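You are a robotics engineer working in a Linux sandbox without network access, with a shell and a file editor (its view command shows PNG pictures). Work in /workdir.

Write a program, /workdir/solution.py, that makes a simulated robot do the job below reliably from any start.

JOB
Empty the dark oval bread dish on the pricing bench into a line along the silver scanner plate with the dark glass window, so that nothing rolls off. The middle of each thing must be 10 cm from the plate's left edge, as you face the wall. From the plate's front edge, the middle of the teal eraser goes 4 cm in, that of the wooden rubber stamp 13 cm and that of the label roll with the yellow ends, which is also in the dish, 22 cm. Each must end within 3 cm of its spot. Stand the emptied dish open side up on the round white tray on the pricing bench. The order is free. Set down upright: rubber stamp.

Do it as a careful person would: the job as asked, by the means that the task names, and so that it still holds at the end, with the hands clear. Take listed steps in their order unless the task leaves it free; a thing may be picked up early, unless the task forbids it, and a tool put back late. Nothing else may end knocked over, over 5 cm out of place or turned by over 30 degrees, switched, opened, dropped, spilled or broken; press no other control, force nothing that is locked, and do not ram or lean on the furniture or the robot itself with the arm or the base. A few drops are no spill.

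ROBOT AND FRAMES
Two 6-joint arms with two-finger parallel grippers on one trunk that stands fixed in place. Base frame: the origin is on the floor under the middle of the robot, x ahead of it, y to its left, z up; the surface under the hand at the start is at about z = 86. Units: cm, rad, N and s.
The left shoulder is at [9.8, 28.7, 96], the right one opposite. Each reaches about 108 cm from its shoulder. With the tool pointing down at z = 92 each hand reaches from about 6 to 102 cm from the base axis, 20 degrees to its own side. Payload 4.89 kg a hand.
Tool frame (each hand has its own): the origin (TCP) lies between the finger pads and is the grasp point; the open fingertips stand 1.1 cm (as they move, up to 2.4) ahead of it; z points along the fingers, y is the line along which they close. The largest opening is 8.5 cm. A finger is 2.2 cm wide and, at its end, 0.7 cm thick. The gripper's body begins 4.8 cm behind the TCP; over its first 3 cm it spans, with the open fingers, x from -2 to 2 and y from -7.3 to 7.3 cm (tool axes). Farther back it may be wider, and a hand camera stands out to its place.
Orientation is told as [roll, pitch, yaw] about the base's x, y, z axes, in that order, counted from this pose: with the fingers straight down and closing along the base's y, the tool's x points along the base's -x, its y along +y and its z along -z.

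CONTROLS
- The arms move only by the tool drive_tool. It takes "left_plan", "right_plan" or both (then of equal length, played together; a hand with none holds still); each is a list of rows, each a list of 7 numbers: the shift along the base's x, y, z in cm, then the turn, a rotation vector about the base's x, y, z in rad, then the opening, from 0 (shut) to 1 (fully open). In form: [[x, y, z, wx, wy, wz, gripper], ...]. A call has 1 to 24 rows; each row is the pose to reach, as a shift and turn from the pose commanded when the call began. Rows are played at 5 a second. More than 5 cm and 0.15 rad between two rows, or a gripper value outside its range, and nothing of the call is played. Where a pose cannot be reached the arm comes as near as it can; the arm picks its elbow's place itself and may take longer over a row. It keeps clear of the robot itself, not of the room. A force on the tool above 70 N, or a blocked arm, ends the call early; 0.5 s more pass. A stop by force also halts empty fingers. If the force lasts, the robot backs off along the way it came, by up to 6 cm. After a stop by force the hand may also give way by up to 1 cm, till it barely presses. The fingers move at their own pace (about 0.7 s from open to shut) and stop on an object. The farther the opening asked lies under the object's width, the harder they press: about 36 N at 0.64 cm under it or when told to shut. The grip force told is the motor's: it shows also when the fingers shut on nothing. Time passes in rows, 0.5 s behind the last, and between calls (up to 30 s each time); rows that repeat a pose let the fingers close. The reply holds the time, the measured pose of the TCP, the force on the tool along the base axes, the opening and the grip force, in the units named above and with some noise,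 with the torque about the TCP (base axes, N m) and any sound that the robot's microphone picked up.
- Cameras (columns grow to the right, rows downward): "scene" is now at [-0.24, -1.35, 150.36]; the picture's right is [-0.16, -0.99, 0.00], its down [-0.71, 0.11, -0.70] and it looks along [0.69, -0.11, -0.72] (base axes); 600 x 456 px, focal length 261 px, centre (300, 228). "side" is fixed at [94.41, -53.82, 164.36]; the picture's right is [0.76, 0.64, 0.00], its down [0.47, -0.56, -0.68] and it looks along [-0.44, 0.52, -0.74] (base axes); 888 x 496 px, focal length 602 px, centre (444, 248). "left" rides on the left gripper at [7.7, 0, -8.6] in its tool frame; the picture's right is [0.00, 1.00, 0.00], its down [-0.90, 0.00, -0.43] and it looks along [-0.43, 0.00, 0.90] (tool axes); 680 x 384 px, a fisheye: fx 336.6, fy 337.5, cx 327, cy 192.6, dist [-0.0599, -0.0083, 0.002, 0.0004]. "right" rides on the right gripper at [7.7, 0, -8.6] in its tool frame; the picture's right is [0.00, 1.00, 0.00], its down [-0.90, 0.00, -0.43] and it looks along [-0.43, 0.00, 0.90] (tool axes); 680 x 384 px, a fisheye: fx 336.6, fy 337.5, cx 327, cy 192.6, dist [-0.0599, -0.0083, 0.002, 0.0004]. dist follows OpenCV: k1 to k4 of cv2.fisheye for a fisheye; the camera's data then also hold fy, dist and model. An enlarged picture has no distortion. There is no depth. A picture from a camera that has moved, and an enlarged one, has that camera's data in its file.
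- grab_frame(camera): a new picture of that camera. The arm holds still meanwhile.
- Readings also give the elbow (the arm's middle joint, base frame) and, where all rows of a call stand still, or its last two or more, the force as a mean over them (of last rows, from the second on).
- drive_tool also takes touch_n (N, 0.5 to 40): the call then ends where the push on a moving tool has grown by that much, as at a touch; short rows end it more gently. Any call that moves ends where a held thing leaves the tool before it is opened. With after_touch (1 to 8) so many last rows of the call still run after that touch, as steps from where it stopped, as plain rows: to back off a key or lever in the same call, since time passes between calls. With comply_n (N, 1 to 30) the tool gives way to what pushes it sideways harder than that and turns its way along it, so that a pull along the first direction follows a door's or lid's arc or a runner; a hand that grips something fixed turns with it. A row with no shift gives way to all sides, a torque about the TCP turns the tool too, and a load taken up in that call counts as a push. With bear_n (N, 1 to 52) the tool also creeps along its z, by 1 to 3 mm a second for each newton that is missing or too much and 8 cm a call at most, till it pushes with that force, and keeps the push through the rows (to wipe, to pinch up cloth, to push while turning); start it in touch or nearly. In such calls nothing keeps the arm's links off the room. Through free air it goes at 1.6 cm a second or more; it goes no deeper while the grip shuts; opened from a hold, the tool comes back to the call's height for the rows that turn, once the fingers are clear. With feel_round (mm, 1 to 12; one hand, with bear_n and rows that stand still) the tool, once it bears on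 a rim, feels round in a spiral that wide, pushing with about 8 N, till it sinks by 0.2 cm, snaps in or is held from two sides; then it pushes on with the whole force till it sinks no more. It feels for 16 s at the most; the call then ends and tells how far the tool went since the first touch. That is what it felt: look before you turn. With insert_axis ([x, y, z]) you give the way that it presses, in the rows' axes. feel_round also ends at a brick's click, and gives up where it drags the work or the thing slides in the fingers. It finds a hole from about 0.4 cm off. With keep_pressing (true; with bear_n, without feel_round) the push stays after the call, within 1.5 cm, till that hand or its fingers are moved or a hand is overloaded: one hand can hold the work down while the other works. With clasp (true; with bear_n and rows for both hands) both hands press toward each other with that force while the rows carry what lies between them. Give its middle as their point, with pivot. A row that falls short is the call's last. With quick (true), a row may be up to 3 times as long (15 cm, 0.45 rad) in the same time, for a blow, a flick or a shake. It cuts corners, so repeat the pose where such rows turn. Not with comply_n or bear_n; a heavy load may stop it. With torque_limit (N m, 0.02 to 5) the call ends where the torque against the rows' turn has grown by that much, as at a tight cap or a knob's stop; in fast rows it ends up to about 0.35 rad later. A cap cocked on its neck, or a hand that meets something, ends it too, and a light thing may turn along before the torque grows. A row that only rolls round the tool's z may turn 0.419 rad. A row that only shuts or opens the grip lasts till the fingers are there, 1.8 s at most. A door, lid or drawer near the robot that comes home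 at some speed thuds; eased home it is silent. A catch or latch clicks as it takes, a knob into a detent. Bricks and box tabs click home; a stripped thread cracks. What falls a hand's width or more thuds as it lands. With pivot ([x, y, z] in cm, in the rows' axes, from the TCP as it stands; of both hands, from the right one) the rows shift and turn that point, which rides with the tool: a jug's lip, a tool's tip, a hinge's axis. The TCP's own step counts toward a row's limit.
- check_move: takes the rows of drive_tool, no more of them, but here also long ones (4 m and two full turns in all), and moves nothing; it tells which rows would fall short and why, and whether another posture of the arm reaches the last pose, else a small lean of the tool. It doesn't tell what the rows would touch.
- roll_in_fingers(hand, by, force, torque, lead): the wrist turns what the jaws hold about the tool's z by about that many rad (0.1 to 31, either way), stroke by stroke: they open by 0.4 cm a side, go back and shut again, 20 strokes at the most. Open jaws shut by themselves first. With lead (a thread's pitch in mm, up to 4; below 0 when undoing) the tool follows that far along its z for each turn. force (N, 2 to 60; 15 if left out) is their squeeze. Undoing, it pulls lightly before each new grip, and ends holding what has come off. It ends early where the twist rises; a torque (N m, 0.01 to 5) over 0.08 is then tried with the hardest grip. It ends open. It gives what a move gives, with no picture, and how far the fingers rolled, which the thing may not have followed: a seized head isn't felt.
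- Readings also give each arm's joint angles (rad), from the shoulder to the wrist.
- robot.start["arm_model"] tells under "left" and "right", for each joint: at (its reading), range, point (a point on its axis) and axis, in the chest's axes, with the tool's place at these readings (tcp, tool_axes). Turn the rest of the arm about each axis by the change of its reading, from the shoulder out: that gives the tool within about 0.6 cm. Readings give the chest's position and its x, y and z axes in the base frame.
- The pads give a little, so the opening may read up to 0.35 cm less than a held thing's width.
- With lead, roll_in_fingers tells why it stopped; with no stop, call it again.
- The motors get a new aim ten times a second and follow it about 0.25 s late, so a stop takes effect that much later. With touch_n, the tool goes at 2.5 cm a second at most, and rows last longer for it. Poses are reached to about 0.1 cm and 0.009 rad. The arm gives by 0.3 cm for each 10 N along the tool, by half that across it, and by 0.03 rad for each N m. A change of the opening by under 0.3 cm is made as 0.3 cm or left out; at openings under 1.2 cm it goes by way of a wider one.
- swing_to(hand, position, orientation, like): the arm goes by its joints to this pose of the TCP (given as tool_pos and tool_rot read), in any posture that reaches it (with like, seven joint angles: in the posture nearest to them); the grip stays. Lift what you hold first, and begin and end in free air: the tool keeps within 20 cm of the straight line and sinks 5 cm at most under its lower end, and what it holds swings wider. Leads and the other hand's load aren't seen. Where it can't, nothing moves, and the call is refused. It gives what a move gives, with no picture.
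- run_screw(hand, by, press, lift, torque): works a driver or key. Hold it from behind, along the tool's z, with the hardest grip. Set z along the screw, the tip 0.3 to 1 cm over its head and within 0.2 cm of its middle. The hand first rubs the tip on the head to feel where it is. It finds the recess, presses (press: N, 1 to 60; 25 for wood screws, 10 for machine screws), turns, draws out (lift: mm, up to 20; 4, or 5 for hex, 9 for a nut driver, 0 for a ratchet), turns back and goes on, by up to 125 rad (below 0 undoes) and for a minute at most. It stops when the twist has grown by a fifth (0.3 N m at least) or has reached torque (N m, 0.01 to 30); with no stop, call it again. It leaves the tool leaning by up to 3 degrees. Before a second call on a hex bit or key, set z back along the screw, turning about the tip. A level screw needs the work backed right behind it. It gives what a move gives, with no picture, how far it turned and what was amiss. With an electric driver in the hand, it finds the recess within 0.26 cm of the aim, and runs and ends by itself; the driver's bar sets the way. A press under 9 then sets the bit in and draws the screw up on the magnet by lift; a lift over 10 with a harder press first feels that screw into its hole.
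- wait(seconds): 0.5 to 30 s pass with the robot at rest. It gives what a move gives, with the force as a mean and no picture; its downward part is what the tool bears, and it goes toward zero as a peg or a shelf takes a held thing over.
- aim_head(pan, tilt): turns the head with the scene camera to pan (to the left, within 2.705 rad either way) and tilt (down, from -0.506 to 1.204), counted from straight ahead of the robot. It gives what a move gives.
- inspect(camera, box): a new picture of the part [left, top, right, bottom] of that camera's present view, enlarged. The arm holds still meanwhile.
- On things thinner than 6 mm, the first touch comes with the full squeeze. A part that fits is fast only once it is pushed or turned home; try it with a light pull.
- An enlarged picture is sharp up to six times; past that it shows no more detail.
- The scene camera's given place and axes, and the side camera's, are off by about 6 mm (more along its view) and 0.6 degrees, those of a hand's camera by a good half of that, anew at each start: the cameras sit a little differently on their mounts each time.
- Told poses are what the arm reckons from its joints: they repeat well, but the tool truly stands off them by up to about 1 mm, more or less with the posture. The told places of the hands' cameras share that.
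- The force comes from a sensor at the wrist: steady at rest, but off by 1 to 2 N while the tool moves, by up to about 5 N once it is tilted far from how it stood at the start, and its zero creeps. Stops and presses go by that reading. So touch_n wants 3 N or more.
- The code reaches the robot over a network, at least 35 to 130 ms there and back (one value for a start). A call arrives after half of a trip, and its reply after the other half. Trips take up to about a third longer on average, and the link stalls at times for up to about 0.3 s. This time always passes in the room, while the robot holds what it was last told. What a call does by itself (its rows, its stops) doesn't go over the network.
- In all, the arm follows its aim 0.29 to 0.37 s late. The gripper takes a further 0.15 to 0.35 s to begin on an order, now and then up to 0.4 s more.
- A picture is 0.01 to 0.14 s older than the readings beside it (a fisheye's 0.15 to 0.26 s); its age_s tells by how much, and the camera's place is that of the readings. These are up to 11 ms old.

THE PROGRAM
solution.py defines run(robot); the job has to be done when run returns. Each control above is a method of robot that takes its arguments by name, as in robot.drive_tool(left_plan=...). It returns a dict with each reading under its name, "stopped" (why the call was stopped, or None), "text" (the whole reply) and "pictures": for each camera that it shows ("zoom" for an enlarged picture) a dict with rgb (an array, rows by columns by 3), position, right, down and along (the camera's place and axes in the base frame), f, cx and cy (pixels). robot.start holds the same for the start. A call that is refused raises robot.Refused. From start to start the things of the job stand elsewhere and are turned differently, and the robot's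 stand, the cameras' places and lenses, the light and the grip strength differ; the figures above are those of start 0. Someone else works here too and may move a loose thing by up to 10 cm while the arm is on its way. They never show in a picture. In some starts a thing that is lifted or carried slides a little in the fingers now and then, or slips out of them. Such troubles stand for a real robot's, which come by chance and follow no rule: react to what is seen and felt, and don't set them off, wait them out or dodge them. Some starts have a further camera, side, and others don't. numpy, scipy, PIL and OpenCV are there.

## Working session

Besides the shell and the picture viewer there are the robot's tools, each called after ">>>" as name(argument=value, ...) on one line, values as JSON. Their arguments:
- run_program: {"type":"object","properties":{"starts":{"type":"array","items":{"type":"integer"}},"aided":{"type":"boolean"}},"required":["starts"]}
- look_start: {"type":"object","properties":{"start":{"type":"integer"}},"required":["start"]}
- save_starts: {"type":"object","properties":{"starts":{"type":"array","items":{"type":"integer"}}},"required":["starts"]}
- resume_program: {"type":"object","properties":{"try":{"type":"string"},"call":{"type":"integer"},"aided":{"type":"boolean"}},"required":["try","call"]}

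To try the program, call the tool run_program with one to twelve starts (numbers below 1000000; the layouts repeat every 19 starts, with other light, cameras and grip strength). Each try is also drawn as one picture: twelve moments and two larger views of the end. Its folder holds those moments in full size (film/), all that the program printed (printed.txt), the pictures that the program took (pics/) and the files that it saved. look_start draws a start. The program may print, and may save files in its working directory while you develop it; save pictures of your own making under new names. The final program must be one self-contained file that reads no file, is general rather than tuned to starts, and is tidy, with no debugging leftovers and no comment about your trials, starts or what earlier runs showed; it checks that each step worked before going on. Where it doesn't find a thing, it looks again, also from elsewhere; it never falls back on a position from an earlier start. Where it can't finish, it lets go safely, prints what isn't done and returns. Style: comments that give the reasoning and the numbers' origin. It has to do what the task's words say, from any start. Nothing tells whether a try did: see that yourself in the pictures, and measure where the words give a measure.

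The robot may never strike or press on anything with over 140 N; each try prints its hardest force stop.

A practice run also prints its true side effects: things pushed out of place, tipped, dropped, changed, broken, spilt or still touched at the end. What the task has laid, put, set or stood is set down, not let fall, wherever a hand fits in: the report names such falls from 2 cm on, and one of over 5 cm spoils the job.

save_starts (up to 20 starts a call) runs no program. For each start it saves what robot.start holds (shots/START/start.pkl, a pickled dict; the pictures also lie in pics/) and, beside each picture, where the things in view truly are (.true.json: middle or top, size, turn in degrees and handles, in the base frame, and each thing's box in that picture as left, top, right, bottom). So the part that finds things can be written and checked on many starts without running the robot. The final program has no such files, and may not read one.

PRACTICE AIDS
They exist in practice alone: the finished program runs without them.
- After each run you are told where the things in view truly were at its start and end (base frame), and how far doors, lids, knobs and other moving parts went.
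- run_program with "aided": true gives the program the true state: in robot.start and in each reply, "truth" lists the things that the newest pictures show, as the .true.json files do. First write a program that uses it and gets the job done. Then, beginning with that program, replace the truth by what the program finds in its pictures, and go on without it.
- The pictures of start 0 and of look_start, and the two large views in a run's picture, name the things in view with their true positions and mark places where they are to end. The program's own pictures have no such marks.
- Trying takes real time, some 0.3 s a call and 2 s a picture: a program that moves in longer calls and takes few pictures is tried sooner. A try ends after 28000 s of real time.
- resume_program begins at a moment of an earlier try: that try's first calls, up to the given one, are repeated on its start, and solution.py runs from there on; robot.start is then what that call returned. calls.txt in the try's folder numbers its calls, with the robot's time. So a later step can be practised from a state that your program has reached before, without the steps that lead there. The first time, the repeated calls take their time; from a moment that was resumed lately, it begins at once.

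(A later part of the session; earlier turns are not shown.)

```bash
_w(Job,'find_roughly',lambda s,r,ths:[(t.name,_d(t.pose,t)) for t in ths])
_w(Job,'measure_outline',lambda s,r,arm,v,t:f"{r} {arm.name} {len(v)} {t.name} {_d(t.pose,t)} mount {arm.mount[:3,3]}")
_w(Job,'look_for_items',lambda s,r,*a,**k:''.join(f"\n         {t.name} {_d(t.pose,t)}" for t in r))
_w(Job,'still_there',lambda s,r,arm,t,*a:f"{t.name} {r}")
_w(Job,'take',lambda s,r,arm,t,g:f"{arm.name} {t.name} {r} w {arm.reading('grip_width')} gf {arm.reading('grasp_force')} F {arm.reading('wrist_force')} rot {arm.reading('tool_rot')}")
_w(Job,'carry',lambda s,r,arm,t,*a:f"{r} {_d(t.pose,t)} w {arm.reading('grip_width')} rot {arm.reading('tool_rot')}")
_w(Job,'set_down',lambda s,r,arm,t,*a:f"{r} {_d(t.pose,t)}")
_w(Job,'tray_is_under',lambda s,r,arm:f"{r} {_d(s.bench.tray.pose,s.bench.tray)}")
_w(Bench,'best_grasp',lambda s,r,arm,t,*a:f"{arm.name} {t.name} cost {r[0]:.2f} "+(f"own {r[1].cost:.2f} open {r[1].opening:.1f} rpy {_rpy(t.pose@r[1].hold)} at {r[1].hold[:3,3]}" if r[1] else ''))
def _v(s,r,*a,**k): _LOG[-1]['mount']=s.mount.copy(); _LOG[-1]['cal']=s.calibrated
_w(Arm,'view',_v)
_ti=track_item
def track_item(view,item,pose,*a,**k):
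    r=_ti(view,item,pose,*a,**k); _LOG[-1]['track']=(item.name,pose,a,k); _say('  track',item.name,_d(r,item),'' if r is None else f'shift {r[:3,3]-pose[:3,3]}'); return r
_pr=print
def print(*a): _say('PRINT',*a); _pr(*a)
def _pre(robot): pass
def run(robot):
    try:
        spy=_Spy(robot); _pre(spy); _run(spy)
    except Exception: _say(_tb.format_exc()); _pr(_tb.format_exc()[-600:])
    finally:
        open('log.txt','w').write('\n'.join(_TXT)+'\n')
        for e in _LOG:
            if e['pic'] is not None: e['pic']=dict(e['pic'],rgb=None)
        _pk.dump(_LOG,open('log.pkl','wb'))
E
cat > build.sh <<'E'
#!/bin/bash
# build.sh [extra files...]
cd /workdir; cat src/[1-5]*.py "$@" > solution.py; python3 -c "import solution" && wc -l solution.py
E
chmod +x build.sh; ./build.sh dev/wrap.py
cat > dev/t2.py <<'E'
from t1 import *
import os
for s in sorted(map(int,os.listdir('shots'))):
    d=pickle.load(open(f'shots/{s}/start.pkl','rb')); T={t['name']:t for t in json.load(open(f'shots/{s}/pics/000_scene.true.json'))['things']}
    v=View(d['pictures']['scene'],np.eye(4)); o=[]; t=time.time()
    for th in (Plate(),Dish(),Tray()):
        p,sh=search_outline(v,th,v.on_level(v.centre,BENCH),55); tt=T.get(th.name)
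        o.append(f"{p[:2,3]-tt.get('centre',tt.get('top'))[:2] if tt else None} {yaw(p)} {sh:.2f}")
    print(s,' | '.join(o),round(time.time()-t,1))
E
python3 dev/t2.py; df -h /workdir | tail -1
```

```text
1400 solution.py
0 [0.13 0.19] 0.3 0.75 | [-0.   -0.05] 90.2 0.93 | [ 0.22 -0.16] 0.0 1.00 1.8
1 [0.56 0.55] 0.3 0.63 | [0.11 0.28] 90.5 0.97 | [ 0.85 -0.02] -0.0 0.73 1.7
2 [ 1.75 -0.67] -0.3 0.72 | [ 1.21 -0.56] 90.0 0.96 | [ 1.26 -1.05] -0.0 0.73 1.8
3 [2.65 1.07] 0.7 0.62 | [1.75 0.86] 90.7 0.95 | [ 2.53 -0.44] 0.0 0.68 1.8
4 [ 0.51 -0.51] -0.5 0.68 | [ 0.06 -0.33] 89.8 0.96 | [-0.43 -0.62] -0.0 0.93 1.8
5 [-0.33 -0.79] 0.0 0.66 | [-0.37 -0.97] 88.9 0.88 | [-0.05 -0.46] -0.0 1.00 1.8
6 [ -6.95 -77.79] -0.7 0.63 | [-0.55 -0.22] 89.1 0.84 | [-0.65  0.61] -0.0 1.00 1.8
7 [-0.96 -1.65] -0.3 0.63 | [-3.3  -1.18] 69.6 0.73 | [-0.52 -0.83] 0.0 1.00 1.8
8 [0.28 0.33] 0.1 0.68 | [0.31 0.23] 88.3 0.82 | [0.31 1.09] -0.0 1.00 1.8
9 [-0.44  0.14] 0.1 0.69 | [-0.37  0.22] 89.8 0.95 | [-0.43  0.08] -0.0 0.99 1.8
10 [0.74 0.97] -0.1 0.64 | [0.37 0.74] 90.3 0.97 | [0.64 0.3 ] -0.0 0.70 1.8
11 [1.01 1.25] 0.6 0.59 | [0.71 0.89] 90.4 0.99 | [1.17 0.63] -0.0 0.96 1.8
12 [-0.24 -0.41] 1.2 0.60 | [-0.44 -0.92] 90.3 0.82 | [ 0.73 -0.35] -0.0 0.98 1.9
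13 [-0.63 -0.62] -0.3 0.66 | [-0.45 -0.57] 88.6 0.90 | [-0.28 -0.01] -0.0 1.00 1.9
14 [ 3.36 -0.62] -0.4 0.65 | [ 2.32 -0.62] 90.6 0.99 | [ 2.99 -1.44] 0.0 0.62 1.9
15 [-2.16  1.05] 0.8 0.66 | [-1.71  0.57] 88.5 0.79 | [-1.09  1.72] 0.0 0.93 1.9
16 [0.08 0.24] -0.1 0.63 | [0.22 0.28] 88.8 0.96 | [0.11 0.61] -0.0 1.00 1.9
17 [-0.58  0.33] -0.5 0.67 | [-0.53  0.44] 89.4 0.96 | [-0.89  0.42] -0.0 1.00 1.9
18 [-1.19 -0.84] 0.3 0.67 | [-0.99 -0.89] 88.8 0.82 | [-0.66 -0.33] 0.0 1.00 2.0
19 [-0.   -0.54] -0.3 0.69 | [ 0.06 -0.49] 89.8 0.97 | [ 0.12 -0.57] 0.0 1.00 2.0
20 [0.94 0.54] 0.2 0.64 | [0.64 0.31] 90.4 0.98 | [ 1.22 -0.07] 0.0 0.75 2.0
21 [ 0.35 -0.22] 0.3 0.71 | [ 0.24 -0.41] 90.1 0.95 | [ 0.78 -0.48] 0.0 0.97 2.0
22 [0.44 0.46] -0.3 0.66 | [0.15 0.48] 89.6 0.97 | [0.07 0.54] 0.0 0.99 1.9
23 [-0.72  0.62] 1.0 0.67 | [-0.81  0.08] 91.0 0.97 | [-0.11 -0.04] 0.0 0.97 2.0
24 [-0.76  1.24] 0.2 0.68 | [-0.56  0.92] 89.3 0.96 | [-0.53  1.15] 0.0 1.00 2.0
25 [ -6.99 -77.55] -1.7 0.62 | [0.44 0.27] 88.0 0.97 | [-0.42  1.05] -0.0 1.00 1.9
26 [ 0.71 -0.57] -0.3 0.56 | [ 0.49 -0.3 ] 89.1 0.98 | [-0.02 -0.33] 0.0 1.00 2.0
27 [ 1.06 -1.38] 0.0 0.71 | [ 0.84 -1.28] 88.8 0.89 | [ 0.82 -0.89] 0.0 1.00 2.0
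28 [-2.03  0.32] 0.3 0.65 | [-3.63  0.03] 72.6 0.71 | [-1.04  1.  ] 0.0 0.94 2.0
29 [1.06 0.15] 0.4 0.67 | [ 0.86 -0.14] 89.7 0.95 | [ 1.63 -0.1 ] 0.0 0.89 2.0
30 [0.54 0.  ] -1.0 0.60 | [0.31 0.17] 89.3 0.98 | [-0.08  0.11] 0.0 0.98 2.1
31 [-0.34  0.07] 0.4 0.60 | [-0.26 -0.02] 89.4 0.95 | [0.02 0.34] 0.0 1.00 2.1
32 [-1.76  0.97] 0.3 0.69 | [-1.54  0.66] 89.8 0.94 | [-1.03  1.02] -0.0 1.00 2.1
33 [2.18 0.38] -0.9 0.65 | [1.35 0.75] 90.6 0.83 | [ 1.23 -0.54] -0.0 0.52 2.0
34 [0.16 0.31] -0.0 0.69 | [-0.17 -0.06] 90.0 0.97 | [ 0.68 -0.28] 0.0 0.87 1.9
35 [-1.64 -1.04] 0.6 0.62 | [48.11  5.19] 110.4 0.82 | [-0.61 -0.13] 0.0 1.00 1.9
36 [0.76 1.14] 0.4 0.66 | [0.5  0.71] 90.4 0.97 | [0.96 0.42] 0.0 0.96 1.8
37 [ 0.02 -0.57] 0.1 0.69 | [-0.14 -0.43] 89.6 0.95 | [ 0.02 -0.28] -0.0 1.00 1.8
50 [2.36 0.97] 0.0 0.62 | [1.64 0.83] 89.5 0.98 | [2.41 0.66] -0.0 0.85 1.8
69 [ 1.28 -0.52] -0.4 0.63 | [ 0.87 -0.42] 90.3 0.96 | [ 1.69 -1.22] -0.0 0.59 1.8
/dev/vda        252G  1.8G   80G   3% /
```

```bash
cd /workdir && ls && wc -l src/*.py dev/*.py && cat build.sh && cat src/1_base.py src/2_things.py
```

```text
build.sh
dev
mont.py
pics
runs
shots
solution.py
src
start0
summ.py
v
  166 src/1_base.py
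  239 src/2_things.py
  309 src/3_sight.py
  158 src/4_arm.py
  459 src/5_job.py
   21 dev/col.py
   24 dev/explib.py
   62 dev/meas.py
   11 dev/meas2.py
   19 dev/meas3.py
   25 dev/t1.py
    9 dev/t2.py
   15 dev/troub.py
   69 dev/wrap.py
 1586 total
#!/bin/bash
# build.sh [extra files...]
cd /workdir; cat src/[1-5]*.py "$@" > solution.py; python3 -c "import solution" && wc -l solution.py
"""Empty the bread dish into a line on the scanner plate and stand the dish on the tray.

The head camera tells roughly where plate, dish and tray are. A hand camera then looks
from several sides, and a shape model of each thing is fitted to those pictures. Grasp
and set-down are chosen together, by clearance and reach. Every step is checked by sight
or feel; whatever was moved, missed or dropped is searched for and taken again.

Units: cm, rad, N. Poses are 4 x 4 matrices in the base frame. The shapes of the things
and of the gripper are their own measures; no place of any thing is assumed.
"""
from collections import namedtuple
from itertools import product

import cv2
import numpy as np
from numpy.linalg import inv, norm
from scipy.ndimage import map_coordinates
from scipy.spatial.transform import Rotation

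# From the task: the bench's height, the line's place on the plate, the gripper.
BENCH = 86.0
FROM_LEFT_EDGE = 10.0
FROM_FRONT_EDGE = {"eraser": 4.0, "rubber stamp": 13.0, "label roll": 22.0}
FULL_OPENING = 8.5
FINGERS_DOWN = np.diag([-1.0, 1.0, -1.0])
CAMERA_ON_TOOL = np.array([7.7, 0.0, -8.6])

X, Y, UP = np.eye(3)


class Stuck(Exception):
    """A step cannot be done, and trying it again would not help."""


# ---------------------------------------------------------------- geometry

def unit(vectors):
    return vectors / np.maximum(norm(vectors, axis=-1, keepdims=True), 1e-9)


def turn(vector):
    return Rotation.from_rotvec(vector).as_matrix()


def turn_vector(axes):
    return Rotation.from_matrix(axes).as_rotvec()


def tilt_vector(direction):
    """The smallest turn that takes the vertical to this direction."""
    return unit(np.cross(UP, direction)) * np.arccos(np.clip(direction[2], -1, 1))


def frame(axes, origin):
    axes, origin = np.asarray(axes, float), np.asarray(origin, float)
    pose = np.zeros(np.broadcast_shapes(axes.shape[:-2], origin.shape[:-1]) + (4, 4))
    pose[..., :3, :3], pose[..., :3, 3], pose[..., 3, 3] = axes, origin, 1
    return pose


def shifted(pose, by):
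    return frame(pose[..., :3, :3], pose[..., :3, 3] + by)


def nudged(pose, step):
    """The pose shifted by step[:3] and turned about its own origin by step[3:6]."""
    return frame(turn(step[3:6]) @ pose[:3, :3], pose[:3, 3] + step[:3])


def apply(pose, points):
    return points @ np.swapaxes(pose[..., :3, :3], -1, -2) + pose[..., None, :3, 3]


def apart(first, second):
    """Level distance between two poses."""
    return norm(first[:2, 3] - second[:2, 3])


def around(count, span=2 * np.pi):
    return np.arange(count) * span / count


def ring(radius, z, count=24):
    angles = around(count)
    return np.column_stack([radius * np.cos(angles), radius * np.sin(angles), np.full(count, z)])


def corners(xs, ys, zs):
    return np.array(list(product(xs, ys, zs)), float)


def along_edges(polygon, spacing):
    polygon = np.asarray(polygon, float)
    return np.vstack([np.linspace(a, b, int(np.ceil(norm(b - a) / spacing)), endpoint=False)
                      for a, b in zip(polygon, np.roll(polygon, -1, axis=0))])


def outward(loop):
    """Level normals of a loop of points that runs anticlockwise."""
    return unit(np.cross(np.roll(loop, -1, axis=0) - np.roll(loop, 1, axis=0), UP))


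def box_gap(points, half):
    """Signed distance from a box; with (radius, height) points, from a cylinder."""
    beyond = np.abs(points) - half
    return norm(np.maximum(beyond, 0), axis=-1) + np.minimum(beyond.max(axis=-1), 0)


def radial(points):
    return np.stack([norm(points[..., :2], axis=-1), points[..., 2]], axis=-1)


# ---------------------------------------------------------------- the gripper's shape

def fingertip(opening):
    """How far the tips stand ahead of the TCP: they swing on links 5.7 cm long,
    which gives the task's 1.1 cm when open and 2.4 cm when shut."""
    return np.sqrt(5.7 ** 2 - (opening / 2 - 0.52) ** 2) - 3.25


def gripper_parts(opening):
    """Surface points of the gripper's convex parts, in the tool frame."""
    face, tip = opening / 2, fingertip(opening)
    pad = [(face, tip), (face + 0.7, tip), (face + 0.7, tip - 3.75), (face, tip - 3.75)]
    back = [(face + 0.7, tip - 0.6), (face + 1.35, tip - 0.8), (face + 1.35, tip - 3.75)]
    links = [(face + 0.2, tip - 3.9), (face + 1.35, tip - 3.75), (face + 3.1, tip - 4.6),
             (6.8, -6.2 - 0.6 * face), (3.7, -9.0), (0.7, -7.5)]
    body = [(1.8, -4.8), (4.2, -8.0), (3.8, -10.0), (-3.8, -10.0), (-4.2, -8.0), (-1.8, -4.8)]

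    def prism(polygon, half_width, spacing, side=1):
        return np.array([(x, side * y, z) for y, z in along_edges(polygon, spacing)
                         for x in (-half_width, 0, half_width)])

    return [prism(body, 1.5, 1.5)] + [
        prism(polygon, half_width, spacing, side) for side in (-1, 1)
        for polygon, half_width, spacing in ((pad, 1.1, 1.0), (back, 0.75, 1.0), (links, 1.7, 1.3))]


def gripper_points(opening):
    """The whole hand: fingers and body, then the camera, the box opposite it and the housing."""
    return np.vstack(gripper_parts(opening) + [
        corners((6.3, 8.2, 10.0), (-1.4, 0, 1.4), (-11.6, -8.2)),
        corners((-5.7, -3.5), (-2.5, 0, 2.5), (-12.0, -8.0)),
        ring(3.9, -10.0, 10), ring(3.9, -14.0, 10)])


# hold: the tool's pose in the thing's frame; width: the thing's between the pads; opening:
# the fingers' on the way in and out; rest: the thing's axes once set down, but for its yaw.
Grasp = namedtuple("Grasp", "hold width opening rest cost")

# Leans of the tool about its closing line. The large ones serve to stand up a fallen
# thing: its quarter turn is shared between the taking and the setting down.
LEANS = (0.0, 0.2, -0.2, 0.35, -0.35, 0.5, -0.5, 0.65, -0.65, 0.8, -0.8, 0.95, -0.95)


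def pinch(point, closing, along, width, inset):
    """The tool's pose at which the shut pads meet the point `inset` behind their tips."""
    axes = np.column_stack([np.cross(closing, along), closing, along])
    return frame(axes, point - along * (fingertip(width) - inset))


def round_pinches(top):
    """Closing lines and tool directions all round an axis, coming from its `top` end."""
    for closing, lean in product(ring(1.0, 0.0), LEANS):
        yield closing, -top * np.cos(lean) - np.cross(closing, top) * np.sin(lean), abs(lean)


# ---------------------------------------------------------------- the things

class Thing:
    """A shape in its own frame, and its pose as last seen (None: not known).

    skin: points on its surface. own_gap: signed distance of points in its frame.
    """
    pose = None

    def gap(self, points):
        """Signed distance of base-frame points; anything over 4 cm counts as 4."""
        local = apply(inv(self.pose), points)
        near = np.all((local > self.skin.min(0) - 4) & (local < self.skin.max(0) + 4), axis=-1)
        gaps = np.full(near.shape, 4.0)
        gaps[near] = np.minimum(self.own_gap(local[near]), 4.0)
        return gaps


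class Outlined(Thing):
    """A large thing, known by a level outline between light and dark.

    outline, lighter: its points, and the way to the lighter side. wall: normals of the
    outer wall under them; where that wall faces a camera, the outline has no contrast.
    yaws: the turns that a search must try.
    """


class Plate(Outlined):
    """28 x 20 cm, 0.2 thick, with a dark 15 x 11 cm window in its middle; x runs to the wall."""
    name = "scanner plate"
    half = np.array([14.0, 10.0])
    floor = 0.2
    yaws = around(60, np.pi) - np.pi / 2

    def __init__(self):
        edge, window = (along_edges([(x, -y, self.floor), (x, y, self.floor),
                                     (-x, y, self.floor), (-x, -y, self.floor)], spacing)
                        for (x, y), spacing in ((self.half, 0.8), ((7.5, 5.5), 0.4)))
        self.outline = np.vstack([edge, window])
        self.lighter = np.vstack([-outward(edge), outward(window)])
        self.wall = np.tile(-UP, (len(self.outline), 1))

    def carries(self, local):
        return np.all(np.abs(local[:2]) < self.half)

    def spot(self, item):
        """Facing the wall, the front edge is at -x and the left edge at +y."""
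        return self.pose @ frame(np.eye(3), [FROM_FRONT_EDGE[item.name] - self.half[0],
                                             self.half[1] - FROM_LEFT_EDGE, self.floor])


class Tray(Outlined):
    """25.4 cm across and 3.2 high; its flat floor is 21 cm across."""
    name = "round tray"
    floor = 0.3
    yaws = (0.0,)

    def __init__(self):
        self.outline = ring(12.7, 3.0, 160)
        self.lighter = -outward(self.outline)
        self.wall = unit(3.0 * outward(self.outline) - 1.9 * UP)
        self.skin = np.vstack([ring(12.7, 3.2), ring(10.8, 0.0)])

    def carries(self, local):
        return norm(local[:2]) < 11.5

    def own_gap(self, points):
        return box_gap(radial(points) - (11.7, 1.6), (1.0, 1.6))


class Dish(Outlined):
    """26.4 x 13.1 cm at the rim and 6.7 high. Every level cut is the same superellipse,
    scaled: `scales` gives the outer wall at `heights`. The wall is 0.3 cm thick."""
    name = "bread dish"
    half = np.array([13.2, 6.55])
    power = 2.7
    heights = (0.0, 2.0, 4.0, 5.4, 6.6)
    scales = (0.636, 0.715, 0.792, 0.872, 1.0)
    floor = 0.4
    yaws = around(45, np.pi)

    def __init__(self):
        rim = ring(1.0, 0.0, 160) * (*self.half, 0)
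        rim /= self.scale_at(rim)[:, None]
        self.outline = rim + self.heights[-1] * UP
        self.lighter = outward(rim)
        flare = (1 - self.scales[0]) * np.sum(rim * self.lighter, axis=1, keepdims=True)
        self.wall = unit(self.heights[-1] * self.lighter - flare * UP)
        self.skin = np.vstack([rim[::4] * scale + height * UP
                               for height, scale in zip(self.heights, self.scales)])

    def scale_at(self, points):
        return np.sum(np.abs(points[..., :2] / self.half) ** self.power, axis=-1) ** (1 / self.power)

    def carries(self, local):
        return self.scale_at(local) < 0.85

    def own_gap(self, points):
        scale = np.maximum(self.scale_at(points), 1e-3)
        height = np.clip(points[:, 2], 0, self.heights[-1])
        share = np.abs(points[:, :2] / self.half) / scale[:, None]
        per_cm = np.maximum(norm(share ** (self.power - 1) / self.half, axis=1), 1 / self.half[0])
        wall, lower = (np.interp(h, self.heights, self.scales) for h in (height, height - 0.5))
        level = (scale - wall) / per_cm + 0.15
        over = points[:, 2] - height
        to_rim = np.hypot((scale - 1) / per_cm + 0.15, points[:, 2] - self.heights[-1])
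        slope = (wall - lower) / per_cm / 0.5
        to_wall = np.abs(level - slope * over) / np.hypot(1, slope)
        past_rim = (over > 0) & (level * slope + over > 0)
        return np.where(past_rim, to_rim, np.minimum(to_rim, to_wall)) - 0.15

    def grasps(self):
        """By the wall, halfway along a long side, where the weight has the least lever.
        Over its top 3 cm that wall leans out by 0.46 rad."""
        for side, facing in product((-1, 1), (-1, 1)):
            along = -np.array([0, side * np.sin(0.46), np.cos(0.46)])
            hold = pinch(np.array([0, side * 5.05, 3.6]), facing * np.cross(X, along), along, 0.4, 0.0)
            yield Grasp(hold, 0.4, 3.2, np.eye(3), 0.0)

    def tilt(self):
        return norm(tilt_vector(self.pose[:3, 2]))


class Item(Thing):
    """A small thing, known by its colour; its frame lies in its middle.

    hues: the colour's range in degrees, after white balance. patches(eye): the convex
    coloured parts that a camera at `eye` sees. blob: the middle of what it sees.
    postures: the orientations from which a fit sets out.
    """
    blob = np.zeros(3)

    def tilt(self):
        return norm(tilt_vector(self.pose[:3, 2]))


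class Roll(Item):
    """7 cm across and 6 high, yellow at both ends. It is stood on an end, so it cannot roll."""
    name = "label roll"
    hues = (39, 66)
    blob = 3.0 * UP

    def __init__(self):
        self.skin = np.vstack([ring(3.5, z, 16) for z in (-3.0, -1.0, 1.0, 3.0)])
        self.ends = {side: ring(3.5, 3.0 * side, 40) for side in (-1, 1)}
        self.postures = [turn(yaw * UP) @ turn(tilt * Y)
                         for tilt, count in ((0, 1), (0.7, 6), (np.pi / 2, 12)) for yaw in around(count)]

    def patches(self, eye):
        return [end for side, end in self.ends.items() if side * eye[2] > 3.2]

    def own_gap(self, points):
        return box_gap(radial(points), (3.5, 3.0))

    def grasps(self):
        """Across it, as deep as the dish allows. There is little room, so the fingers
        pass it by only 0.45 cm: twice what sight and arm together are off."""
        for side, rest in ((1, np.eye(3)), (-1, turn(np.pi * X))):
            if side * self.pose[2, 2] > -0.5:
                for (closing, along, lean), depth in product(round_pinches(side * UP), (0.6, 0.9, 1.3, 2.0, 2.8)):
                    hold = pinch(side * (3.0 - depth) * UP, closing, along, 7.0, 1.1)
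                    yield Grasp(hold, 7.0, 7.9, rest, 0.5 * lean + 0.8 * max(0, 2.0 - depth))

    def tilt(self):
        return min(super().tilt(), np.pi - super().tilt())


class Stamp(Item):
    """A 6.2 x 3.2 cm wooden block on a thin rubber die, with a turned handle; 7.8 cm high."""
    name = "rubber stamp"
    hues = (17, 38)

    def __init__(self):
        def turned(*profile):
            return np.vstack([ring(radius, z, 16) for radius, z in profile])

        self.parts = [corners((-3.05, 3.05), (-1.55, 1.55), (-3.6, -2.35)),
                      turned((0.9, -2.6), (0.75, 0.2)),
                      turned((0.75, -0.2), (1.35, 1.4), (1.52, 1.9), (1.56, 2.3),
                             (1.46, 2.8), (1.15, 3.3), (0.65, 3.68), (0.05, 3.9))]
        self.skin = np.vstack([corners(np.linspace(-3.1, 3.1, 5), (-1.6, 0, 1.6), (-3.9, -2.35)),
                               self.parts[2][::2]])
        self.postures = [turn(yaw * UP) for yaw in around(4, np.pi)] + [
            turn(yaw * UP) @ turn(tilt * Y) @ turn(spin * UP) for tilt, count in ((0.7, 6), (np.pi / 2, 8))
            for yaw, spin in product(around(count), (0, np.pi / 2))]

    def patches(self, eye):
        return self.parts

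    def own_gap(self, points):
        return np.minimum.reduce([box_gap(points + 3.1 * UP, (3.1, 1.6, 0.8)),
                                  box_gap(radial(points), (0.95, 2.4)),
                                  norm(points - 2.25 * UP, axis=-1) - 1.6])

    def grasps(self):
        """By the knob, best in the middle of the pads, which leaves room for sliding either way."""
        for (closing, along, lean), inset in product(round_pinches(UP), (1.6, 1.1, 0.7)):
            hold = pinch(2.25 * UP, closing, along, 3.1, inset)
            for opening, cost in ((5.0, 0.0), (4.0, 0.4)):
                yield Grasp(hold, 3.1, opening, np.eye(3), cost + 0.5 * lean + 1.6 - inset)


class Eraser(Item):
    """6.2 x 2.2 x 1.2 cm, in a teal sleeve that leaves 2.3 cm of it white at the -x end."""
    name = "eraser"
    hues = (170, 200)
    half = np.array([3.1, 1.1, 0.6])
    blob = 1.15 * X

    def __init__(self):
        self.sleeve = corners((-0.75, 3.05), (-1.12, 1.12), (-0.62, 0.62))
        self.skin = corners(np.linspace(-3.1, 3.1, 5), (-1.1, 1.1), (-0.6, 0.6))
        self.postures = [turn(yaw * UP) @ turn(tilt) for yaw in around(6, np.pi)
                         for tilt in (0 * X, np.pi / 2 * X, 0.8 * Y, -0.8 * Y)]

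    def patches(self, eye):
        seen = np.any((eye - self.sleeve)[:, 1:] * self.sleeve[:, 1:] > 0, axis=1)
        return [self.sleeve[seen]] if seen.any() else []

    def own_gap(self, points):
        return box_gap(points, self.half)

    def grasps(self):
        """From whichever long face is up: across it, or by its ends where a wall is beside it.
        The tips go to 0.2 cm from its underside, for the longest hold."""
        upper = 1 + np.argmax(np.abs(self.pose[2, 1:3]))
        top = np.eye(3)[upper] * np.sign(self.pose[2, upper])
        rest = np.array([X, np.cross(top, X), top])
        for (axis, cost), sign, lean, spare, raised in product(
                ((3 - upper, 0.0), (0, 0.6)), (-1, 1), LEANS, (0.8, 0.4), (0.2, 0.5)):
            closing, width = sign * np.eye(3)[axis], 2 * self.half[axis]
            tips = top * (raised + 1.1 * abs(np.sin(lean)) - self.half[upper])
            hold = pinch(tips, closing, turn(lean * closing) @ -top, width, 0.0)
            yield Grasp(hold, width, width + 2 * spare, rest, cost + 2 * abs(lean) + 0.4 - spare + 2 * raised)

    def tilt(self):
        return np.arccos(min(1.0, np.abs(self.pose[2, 1:3]).max()))
```

```bash
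cd /workdir && cat src/3_sight.py
```

```text
# ---------------------------------------------------------------- pictures

class View:
    """An undistorted picture with its camera. `mount` corrects the camera's told pose."""

    def __init__(self, picture, mount):
        self.told = frame(np.column_stack([picture[k] for k in ("right", "down", "along")]), picture["position"])
        self.pose = self.told @ mount
        self.f, self.centre = picture["f"], np.array([picture["cx"], picture["cy"]])
        rgb = cv2.GaussianBlur(np.asarray(picture["rgb"], np.float32), (0, 0), 0.8)
        self.grey = rgb.mean(axis=2)
        # Bench, plate, dish and tray are all grey, so the median tint is the colour cast.
        lit = (self.grey > 40) & (rgb.max(axis=2) < 240)
        if lit.any():
            rgb /= np.median(rgb[lit] / self.grey[lit, None], axis=0)
        self.hsv = cv2.cvtColor(rgb, cv2.COLOR_RGB2HSV)
        self.clear = np.pad(np.ones(np.array(self.grey.shape) - 6, np.uint8), 3)

    @property
    def eye(self):
        return self.pose[:3, 3]

    def local(self, points):
        return (points - self.eye) @ self.pose[:3, :3]

    def project(self, points):
        local = self.local(points)
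        return local[..., :2] / np.maximum(local[..., 2:], 0.3) * self.f + self.centre

    def pixels_per_cm(self, points):
        return self.f / np.maximum(self.local(points)[..., 2], 0.3)

    def ray(self, pixel):
        return unit(self.pose[:3, :3] @ np.append((pixel - self.centre) / self.f, 1.0))

    def on_level(self, pixel, z):
        ray = self.ray(pixel)
        return self.eye + ray * (z - self.eye[2]) / min(ray[2], -1e-3)

    def draw(self, parts):
        """The pixels that these convex parts cover."""
        mask = np.zeros(self.grey.shape, np.uint8)
        for points in parts:
            cv2.fillConvexPoly(mask, cv2.convexHull(np.rint(self.project(points)).astype(np.int32)), 1)
        return mask

    def hide(self, parts, border):
        self.clear &= 1 - cv2.dilate(self.draw(parts), np.ones((2 * border + 1,) * 2, np.uint8))

    def shows(self, points):
        return sample(self.clear, self.project(points), order=0) > 0

    def mask(self, item, near):
        """Pixels of the item's colour, for an item about as far off as the point `near`."""
        # The things' saturation is about 0.45, that of the greys under 0.2. Cutting at half the
        # nearby colour's strength keeps blur and reflected light from swelling a patch.
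        hue, saturation, value = cv2.split(self.hsv)
        strength = saturation * value * ((hue > item.hues[0]) & (hue < item.hues[1]) & (saturation > 0.23))
        brush = cv2.getStructuringElement(cv2.MORPH_ELLIPSE, (2 * int(0.2 * self.pixels_per_cm(near) + 0.5) + 1,) * 2)
        mask = ((strength > 11) & (strength > 0.45 * cv2.dilate(strength, brush))).astype(np.uint8)
        if isinstance(item, Stamp):
            # The roll's card core has the colour of wood.
            mask &= 1 - cv2.dilate(self.mask(Roll, near), brush)
        # The brush is 0.4 cm wide: it closes over print and wipes out the roll's thin stripes.
        mask = cv2.morphologyEx(cv2.medianBlur(mask, 3), cv2.MORPH_CLOSE, brush)
        cv2.drawContours(mask, contours(mask), -1, 1, cv2.FILLED)
        return cv2.morphologyEx(mask, cv2.MORPH_OPEN, brush)

    def blobs(self, mask):
        """Where patches of a thing's size (1.5 to 60 square cm) would lie on the bench."""
        _, _, stats, middles = cv2.connectedComponentsWithStats(mask & self.clear)
        places = [self.on_level(middle, BENCH + 3.5) for middle in middles[1:]]
        return [place for place, area in zip(places, stats[1:, cv2.CC_STAT_AREA])
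                if 1.5 < area / self.pixels_per_cm(place) ** 2 < 60]


def sample(image, pixels, order=1):
    return map_coordinates(image, [pixels[..., 1], pixels[..., 0]], order=order, mode="nearest")


def contours(mask):
    return cv2.findContours(mask, cv2.RETR_EXTERNAL, cv2.CHAIN_APPROX_NONE)[0]


# ---------------------------------------------------------------- fitting shapes

# How far a fit may stray from its first guess: three shifts, three turns.
LEVEL = np.array([5.0, 5.0, 1e-4, 1e-5, 1e-5, 0.5])
FREE = np.array([5.0, 5.0, 5.0, 1.0, 1.0, 1.0])
# The task's figure for the hand cameras' mounts: a good 3 mm and 0.3 degrees.
MOUNT_PLAY = np.array([0.35, 0.35, 0.5, 0.006, 0.006, 0.006])


def edge_terms(view, pose, points, normals, pixels):
    """How far (cm) seen edge pixels lie off the model's points, along the picture normals,
    and how that changes with a step of the thing (6 columns) and of the camera (6 more)."""
    local = view.local(points)
    across = np.column_stack([normals, -np.sum(normals * local[:, :2], axis=1) / local[:, 2]])
    misses = np.sum((pixels - view.project(points)) * normals, axis=1) / view.pixels_per_cm(points)
    in_base = across @ view.pose[:3, :3].T
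    return misses, np.hstack([in_base, np.cross(points - pose[:3, 3], in_base), -across, -np.cross(local, across)])


def best_step(misses, slopes, weights, strayed, play):
    """One Gauss-Newton step. Neighbouring edge pixels err together, so each counts as
    a poor measurement (0.15 cm) against the first guess."""
    weighted = slopes * weights[:, None] / 0.15 ** 2
    return np.linalg.solve(weighted.T @ slopes + np.diag(play ** -2.0), weighted.T @ misses - strayed / play ** 2)


def outline_edges(view, thing, pose, within):
    """For the outline's visible points: the steepest rise to the lighter side within so many cm."""
    points = apply(pose, thing.outline)
    seen = view.shows(points) & (np.sum((view.eye - points) * (thing.wall @ pose[:3, :3].T), axis=1) < 0)
    points = points[seen]
    pixels = view.project(points)
    lighter = thing.lighter[seen] @ pose[:3, :3].T
    tangents = unit(view.project(points + 0.01 * np.cross(pose[:3, 2], lighter)) - pixels)
    normals = tangents[:, ::-1] * (-1, 1)
    steps = np.linspace(-1, 1, 41)
    offsets = np.maximum(within * view.pixels_per_cm(points), 2.5)[:, None] * steps
    probes = pixels[:, None] + offsets[..., None] * normals[:, None]
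    light, dark = (sample(view.grey, probes + side * normals[:, None]) for side in (1.5, -1.5))
    best = np.arange(len(points)), np.argmax((light - dark) * (1 - 0.3 * steps ** 2), axis=1)
    # The bench's speckle and the cameras' grain stay under a step of 8 per cent.
    return points, normals, probes[best], light[best] > 1.08 * dark[best] + 1


def fit_outline(views, thing, pose, play=LEVEL, calibrate=False):
    """Fit a large thing's pose, and if asked the camera's mount too.

    Returns the pose, the share of the outline that lies on edges in the worst view, and the mount.
    """
    mount = inv(views[0].told) @ views[0].pose
    play = np.concatenate([play, MOUNT_PLAY if calibrate else np.full(6, 1e-7)])
    strayed = np.zeros(12)
    for within in (1.2, 1.2, 0.8, 0.8, 0.5, 0.5, 0.3, 0.3, 0.3):
        terms, shares = [], []
        for view in views:
            points, normals, pixels, strong = outline_edges(view, thing, pose, within)
            if len(points) > 0.2 * len(thing.outline):
                misses, slopes = edge_terms(view, pose, points, normals, pixels)
                fine = np.maximum(0.15, 1.0 / view.pixels_per_cm(points))
                terms.append((misses, slopes, strong / (1 + (misses / np.maximum(within / 3, fine / 2)) ** 2)))
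                shares.append(np.mean(strong & (np.abs(misses) < fine)))
        if not terms:
            return pose, 0.0, mount
        step = best_step(*map(np.concatenate, zip(*terms)), strayed, play)
        strayed += step
        pose = nudged(pose, step)
        if calibrate:
            mount = mount @ frame(turn(step[9:]), step[6:9])
            for view in views:
                view.pose = view.told @ mount
    return pose, min(shares), mount


def search_outline(view, thing, middle, radius):
    """Slide the outline over the picture, redrawn as seen from above, and fit the best
    few matches. Returns the best pose and its share of edges."""
    cell, half = 0.35, 52  # cm a pixel; the largest outline, the plate's, fits into 52 of them
    steps = np.arange(-int(radius / cell) - half, int(radius / cell) + half + 1) * cell
    grid = np.stack(np.meshgrid(middle[0] + steps, middle[1] + steps, BENCH + thing.outline[0, 2]), axis=-1)[:, :, 0]
    shown = view.shows(grid).astype(np.float32)
    level = np.log(cv2.GaussianBlur(sample(view.grey, view.project(grid)), (0, 0), 1.0) + 5)
    rise_y, rise_x = np.gradient(level)
    # Strong edges all count alike, so that neither light nor glare decides.
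    damping = shown / (np.hypot(rise_x, rise_y) + 0.03)
    scores = []
    for yaw in thing.yaws:
        axes = turn(yaw * UP)
        columns, rows = np.rint((thing.outline @ axes.T)[:, :2] / cell).astype(int).T + half
        kernels = np.zeros((2 * half + 1, 2 * half + 1, 3), np.float32)
        np.add.at(kernels, (rows, columns), (thing.lighter @ axes.T + UP) / len(rows))
        along_x, along_y, share = (cv2.filter2D(image, -1, kernel)[half:-half, half:-half] for image, kernel
                                   in zip((rise_x * damping, rise_y * damping, shown), cv2.split(kernels)))
        scores.append((along_x + along_y) / np.maximum(share, 0.5))
    best, which = np.max(scores, axis=0), np.argmax(scores, axis=0)
    fits = []
    for _ in range(3):
        row, column = np.unravel_index(np.argmax(best), best.shape)
        guess = frame(turn(thing.yaws[which[row, column]] * UP), [*grid[row + half, column + half, :2], BENCH])
        pose, share, _ = fit_outline([view], thing, guess)
        fits.append((share + best[row, column], pose, share))
        best[max(row - 8, 0):row + 9, max(column - 8, 0):column + 9] = -1
    return max(fits, key=lambda fit: fit[0])[1:]


def border_pixels(view, mask, middle, radius):
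    """At most 120 border pixels of the colour within `radius` cm of a point, away from the fingers."""
    pixels = np.vstack([np.zeros((0, 2))] + [contour[:, 0] for contour in contours(mask)])
    near = norm(pixels - view.project(middle), axis=1) < radius * view.pixels_per_cm(middle)
    pixels = pixels[near & (sample(view.clear, pixels, order=0) > 0)]
    return pixels[::1 + len(pixels) // 120]


def patches_in_base(view, item, pose):
    return [apply(pose, patch) for patch in item.patches((view.eye - pose[:3, 3]) @ pose[:3, :3])]


def silhouette_terms(view, item, pose, pixels):
    """Pair each border pixel with the nearest side of the model's silhouette (outside is positive)."""
    gaps = np.full(len(pixels), np.inf)
    points, normals = np.zeros((len(pixels), 3)), np.zeros((len(pixels), 2))
    for patch in patches_in_base(view, item, pose):
        drawn = view.project(patch)
        order = cv2.convexHull(drawn.astype(np.float32), returnPoints=False)[:, 0]
        after = np.roll(order, -1)
        sides = drawn[after] - drawn[order]
        out = unit(sides[:, ::-1] * (1, -1))
        beyond = pixels @ out.T - np.sum(drawn[order] * out, axis=1)
        side, gap = beyond.argmax(axis=1), beyond.max(axis=1)
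        share = np.sum((pixels - drawn[order[side]]) * sides[side], axis=1) / (np.sum(sides[side] ** 2, axis=1) + 1e-9)
        nearest = patch[order[side]] + np.clip(share, 0, 1)[:, None] * (patch[after[side]] - patch[order[side]])
        closer = gap < gaps
        gaps[closer], points[closer], normals[closer] = gap[closer], nearest[closer], out[side[closer]]
    if np.isinf(gaps).any():
        # Colour where the model shows none: a clear miss that no small step mends.
        return np.ones(len(pixels)), np.zeros((len(pixels), 12))
    # A border pixel's middle lies half a pixel inside the true border.
    return edge_terms(view, pose, points, normals, pixels + 0.5 * normals)


def fit_item(sightings, item, pose, play, scales):
    """Fit a small thing's pose to (view, border pixels) pairs; returns a score up to 1 and the pose.

    Colour outside the model always tells against it. A border inside may be where
    something else hides the thing, so it is given up sooner.
    """
    strayed = np.zeros(6)
    for scale in scales:
        misses, slopes = map(np.concatenate, zip(*[silhouette_terms(view, item, pose, pixels)
                                                   for view, pixels in sightings]))
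        weights = 1 / (1 + (misses / np.where(misses > 0, 1.5 * scale, scale)) ** 2) ** 2
        step = best_step(misses, slopes[:, :6], weights, strayed, play)
        strayed += step
        pose = nudged(pose, step)
    return np.mean(np.exp(-(misses / 0.15) ** 2)) - np.mean(misses > 0.3), pose


# The misses (cm) that still pull on a fit, from round to round.
ROUGH = (3.0, 2.0, 1.5, 1.0, 0.7, 0.5, 0.4)
FINE = (0.7, 0.5, 0.4, 0.3, 0.3, 0.2, 0.2, 0.2, 0.15, 0.15, 0.15, 0.15)


def coloured_share(view, mask, item, pose):
    drawn = view.draw(patches_in_base(view, item, pose)) & view.clear
    return np.sum(drawn & mask) / (np.sum(drawn) + 100)


def search_item(views, item, middle, radius):
    """The item's pose, whichever way it lies, within `radius` of a point; None if nothing fits."""
    masks = [view.mask(item, middle) for view in views]
    tried, fits = [], []
    for place in (place for view, mask in zip(views, masks) for place in view.blobs(mask)):
        if norm(place[:2] - middle[:2]) > radius:
            continue
        for reach in (7.5, 6.0):
            sightings = [(view, border_pixels(view, mask, place, reach)) for view, mask in zip(views, masks)]
            sightings = [sighting for sighting in sightings if len(sighting[1]) >= 25]
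            # The point nearest to all rays; with only one, it stays at its guessed height.
            across = [np.eye(3) - np.outer(*[view.ray(pixels.mean(axis=0))] * 2) for view, pixels in sightings]
            place = np.linalg.solve(sum(across) + 0.01 * np.eye(3),
                                    sum(a @ view.eye for a, (view, _) in zip(across, sightings)) + 0.01 * place)
        if len(sightings) < 2 or any(norm(place - other) < 1.5 for other in tried):
            continue
        tried.append(place)
        rough = [fit_item(sightings, item, frame(axes, place - axes @ item.blob), FREE, ROUGH)
                 for axes in item.postures]
        for _, pose in sorted(rough, key=lambda fit: -fit[0])[:5]:
            score, pose = fit_item(sightings, item, pose, FREE, FINE)
            foot = apply(pose, item.skin)[:, 2].min() - BENCH
            shown = max(coloured_share(view, mask, item, pose) for view, mask in zip(views, masks))
            if score > 0.4 and shown > 0.55 and -1.0 < foot < 5.0:
                fits.append((score, pose))
    if not fits:
        return None
    pose = max(fits, key=lambda fit: fit[0])[1]
    return white_end_found(views, item, pose) if isinstance(item, Eraser) else pose


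def white_end_found(views, eraser, pose):
    """The sleeve looks the same either way round: take the way that puts the bare end
    where the picture is light, and unlike what lies beside it."""
    def evidence(pose):
        bare, left, right = (apply(pose, corners((-2.7, -2.3, -1.9, -1.5), ys, (0.0,)))
                             for ys in ((-0.4, 0.0, 0.4), (-1.9,), (1.9,)))
        total = 0.0
        for view in views:
            if view.shows(bare).all():
                end, *beside = (np.log(np.median(sample(view.grey, view.project(points))) + 5)
                                for points in (bare, left, right))
                total += end - np.log(np.median(view.grey)) + np.abs(end - np.array(beside)).min()
        return total

    return max(pose, pose @ frame(turn(np.pi * UP), 2 * eraser.blob), key=evidence)


def track_item(view, item, pose, play):
    """The item's pose near an expected one, from one picture; None if it is not there."""
    mask = view.mask(item, pose[:3, 3])
    pixels = border_pixels(view, mask, pose[:3, 3], 6.5)
    if len(pixels) < 25:
        return None
    score, pose = max((fit_item([(view, pixels)], item, pose, play, scales) for scales in (FINE, ROUGH + FINE)),
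                      key=lambda fit: fit[0])
    return pose if score > 0.35 and coloured_share(view, mask, item, pose) > 0.4 else None
```

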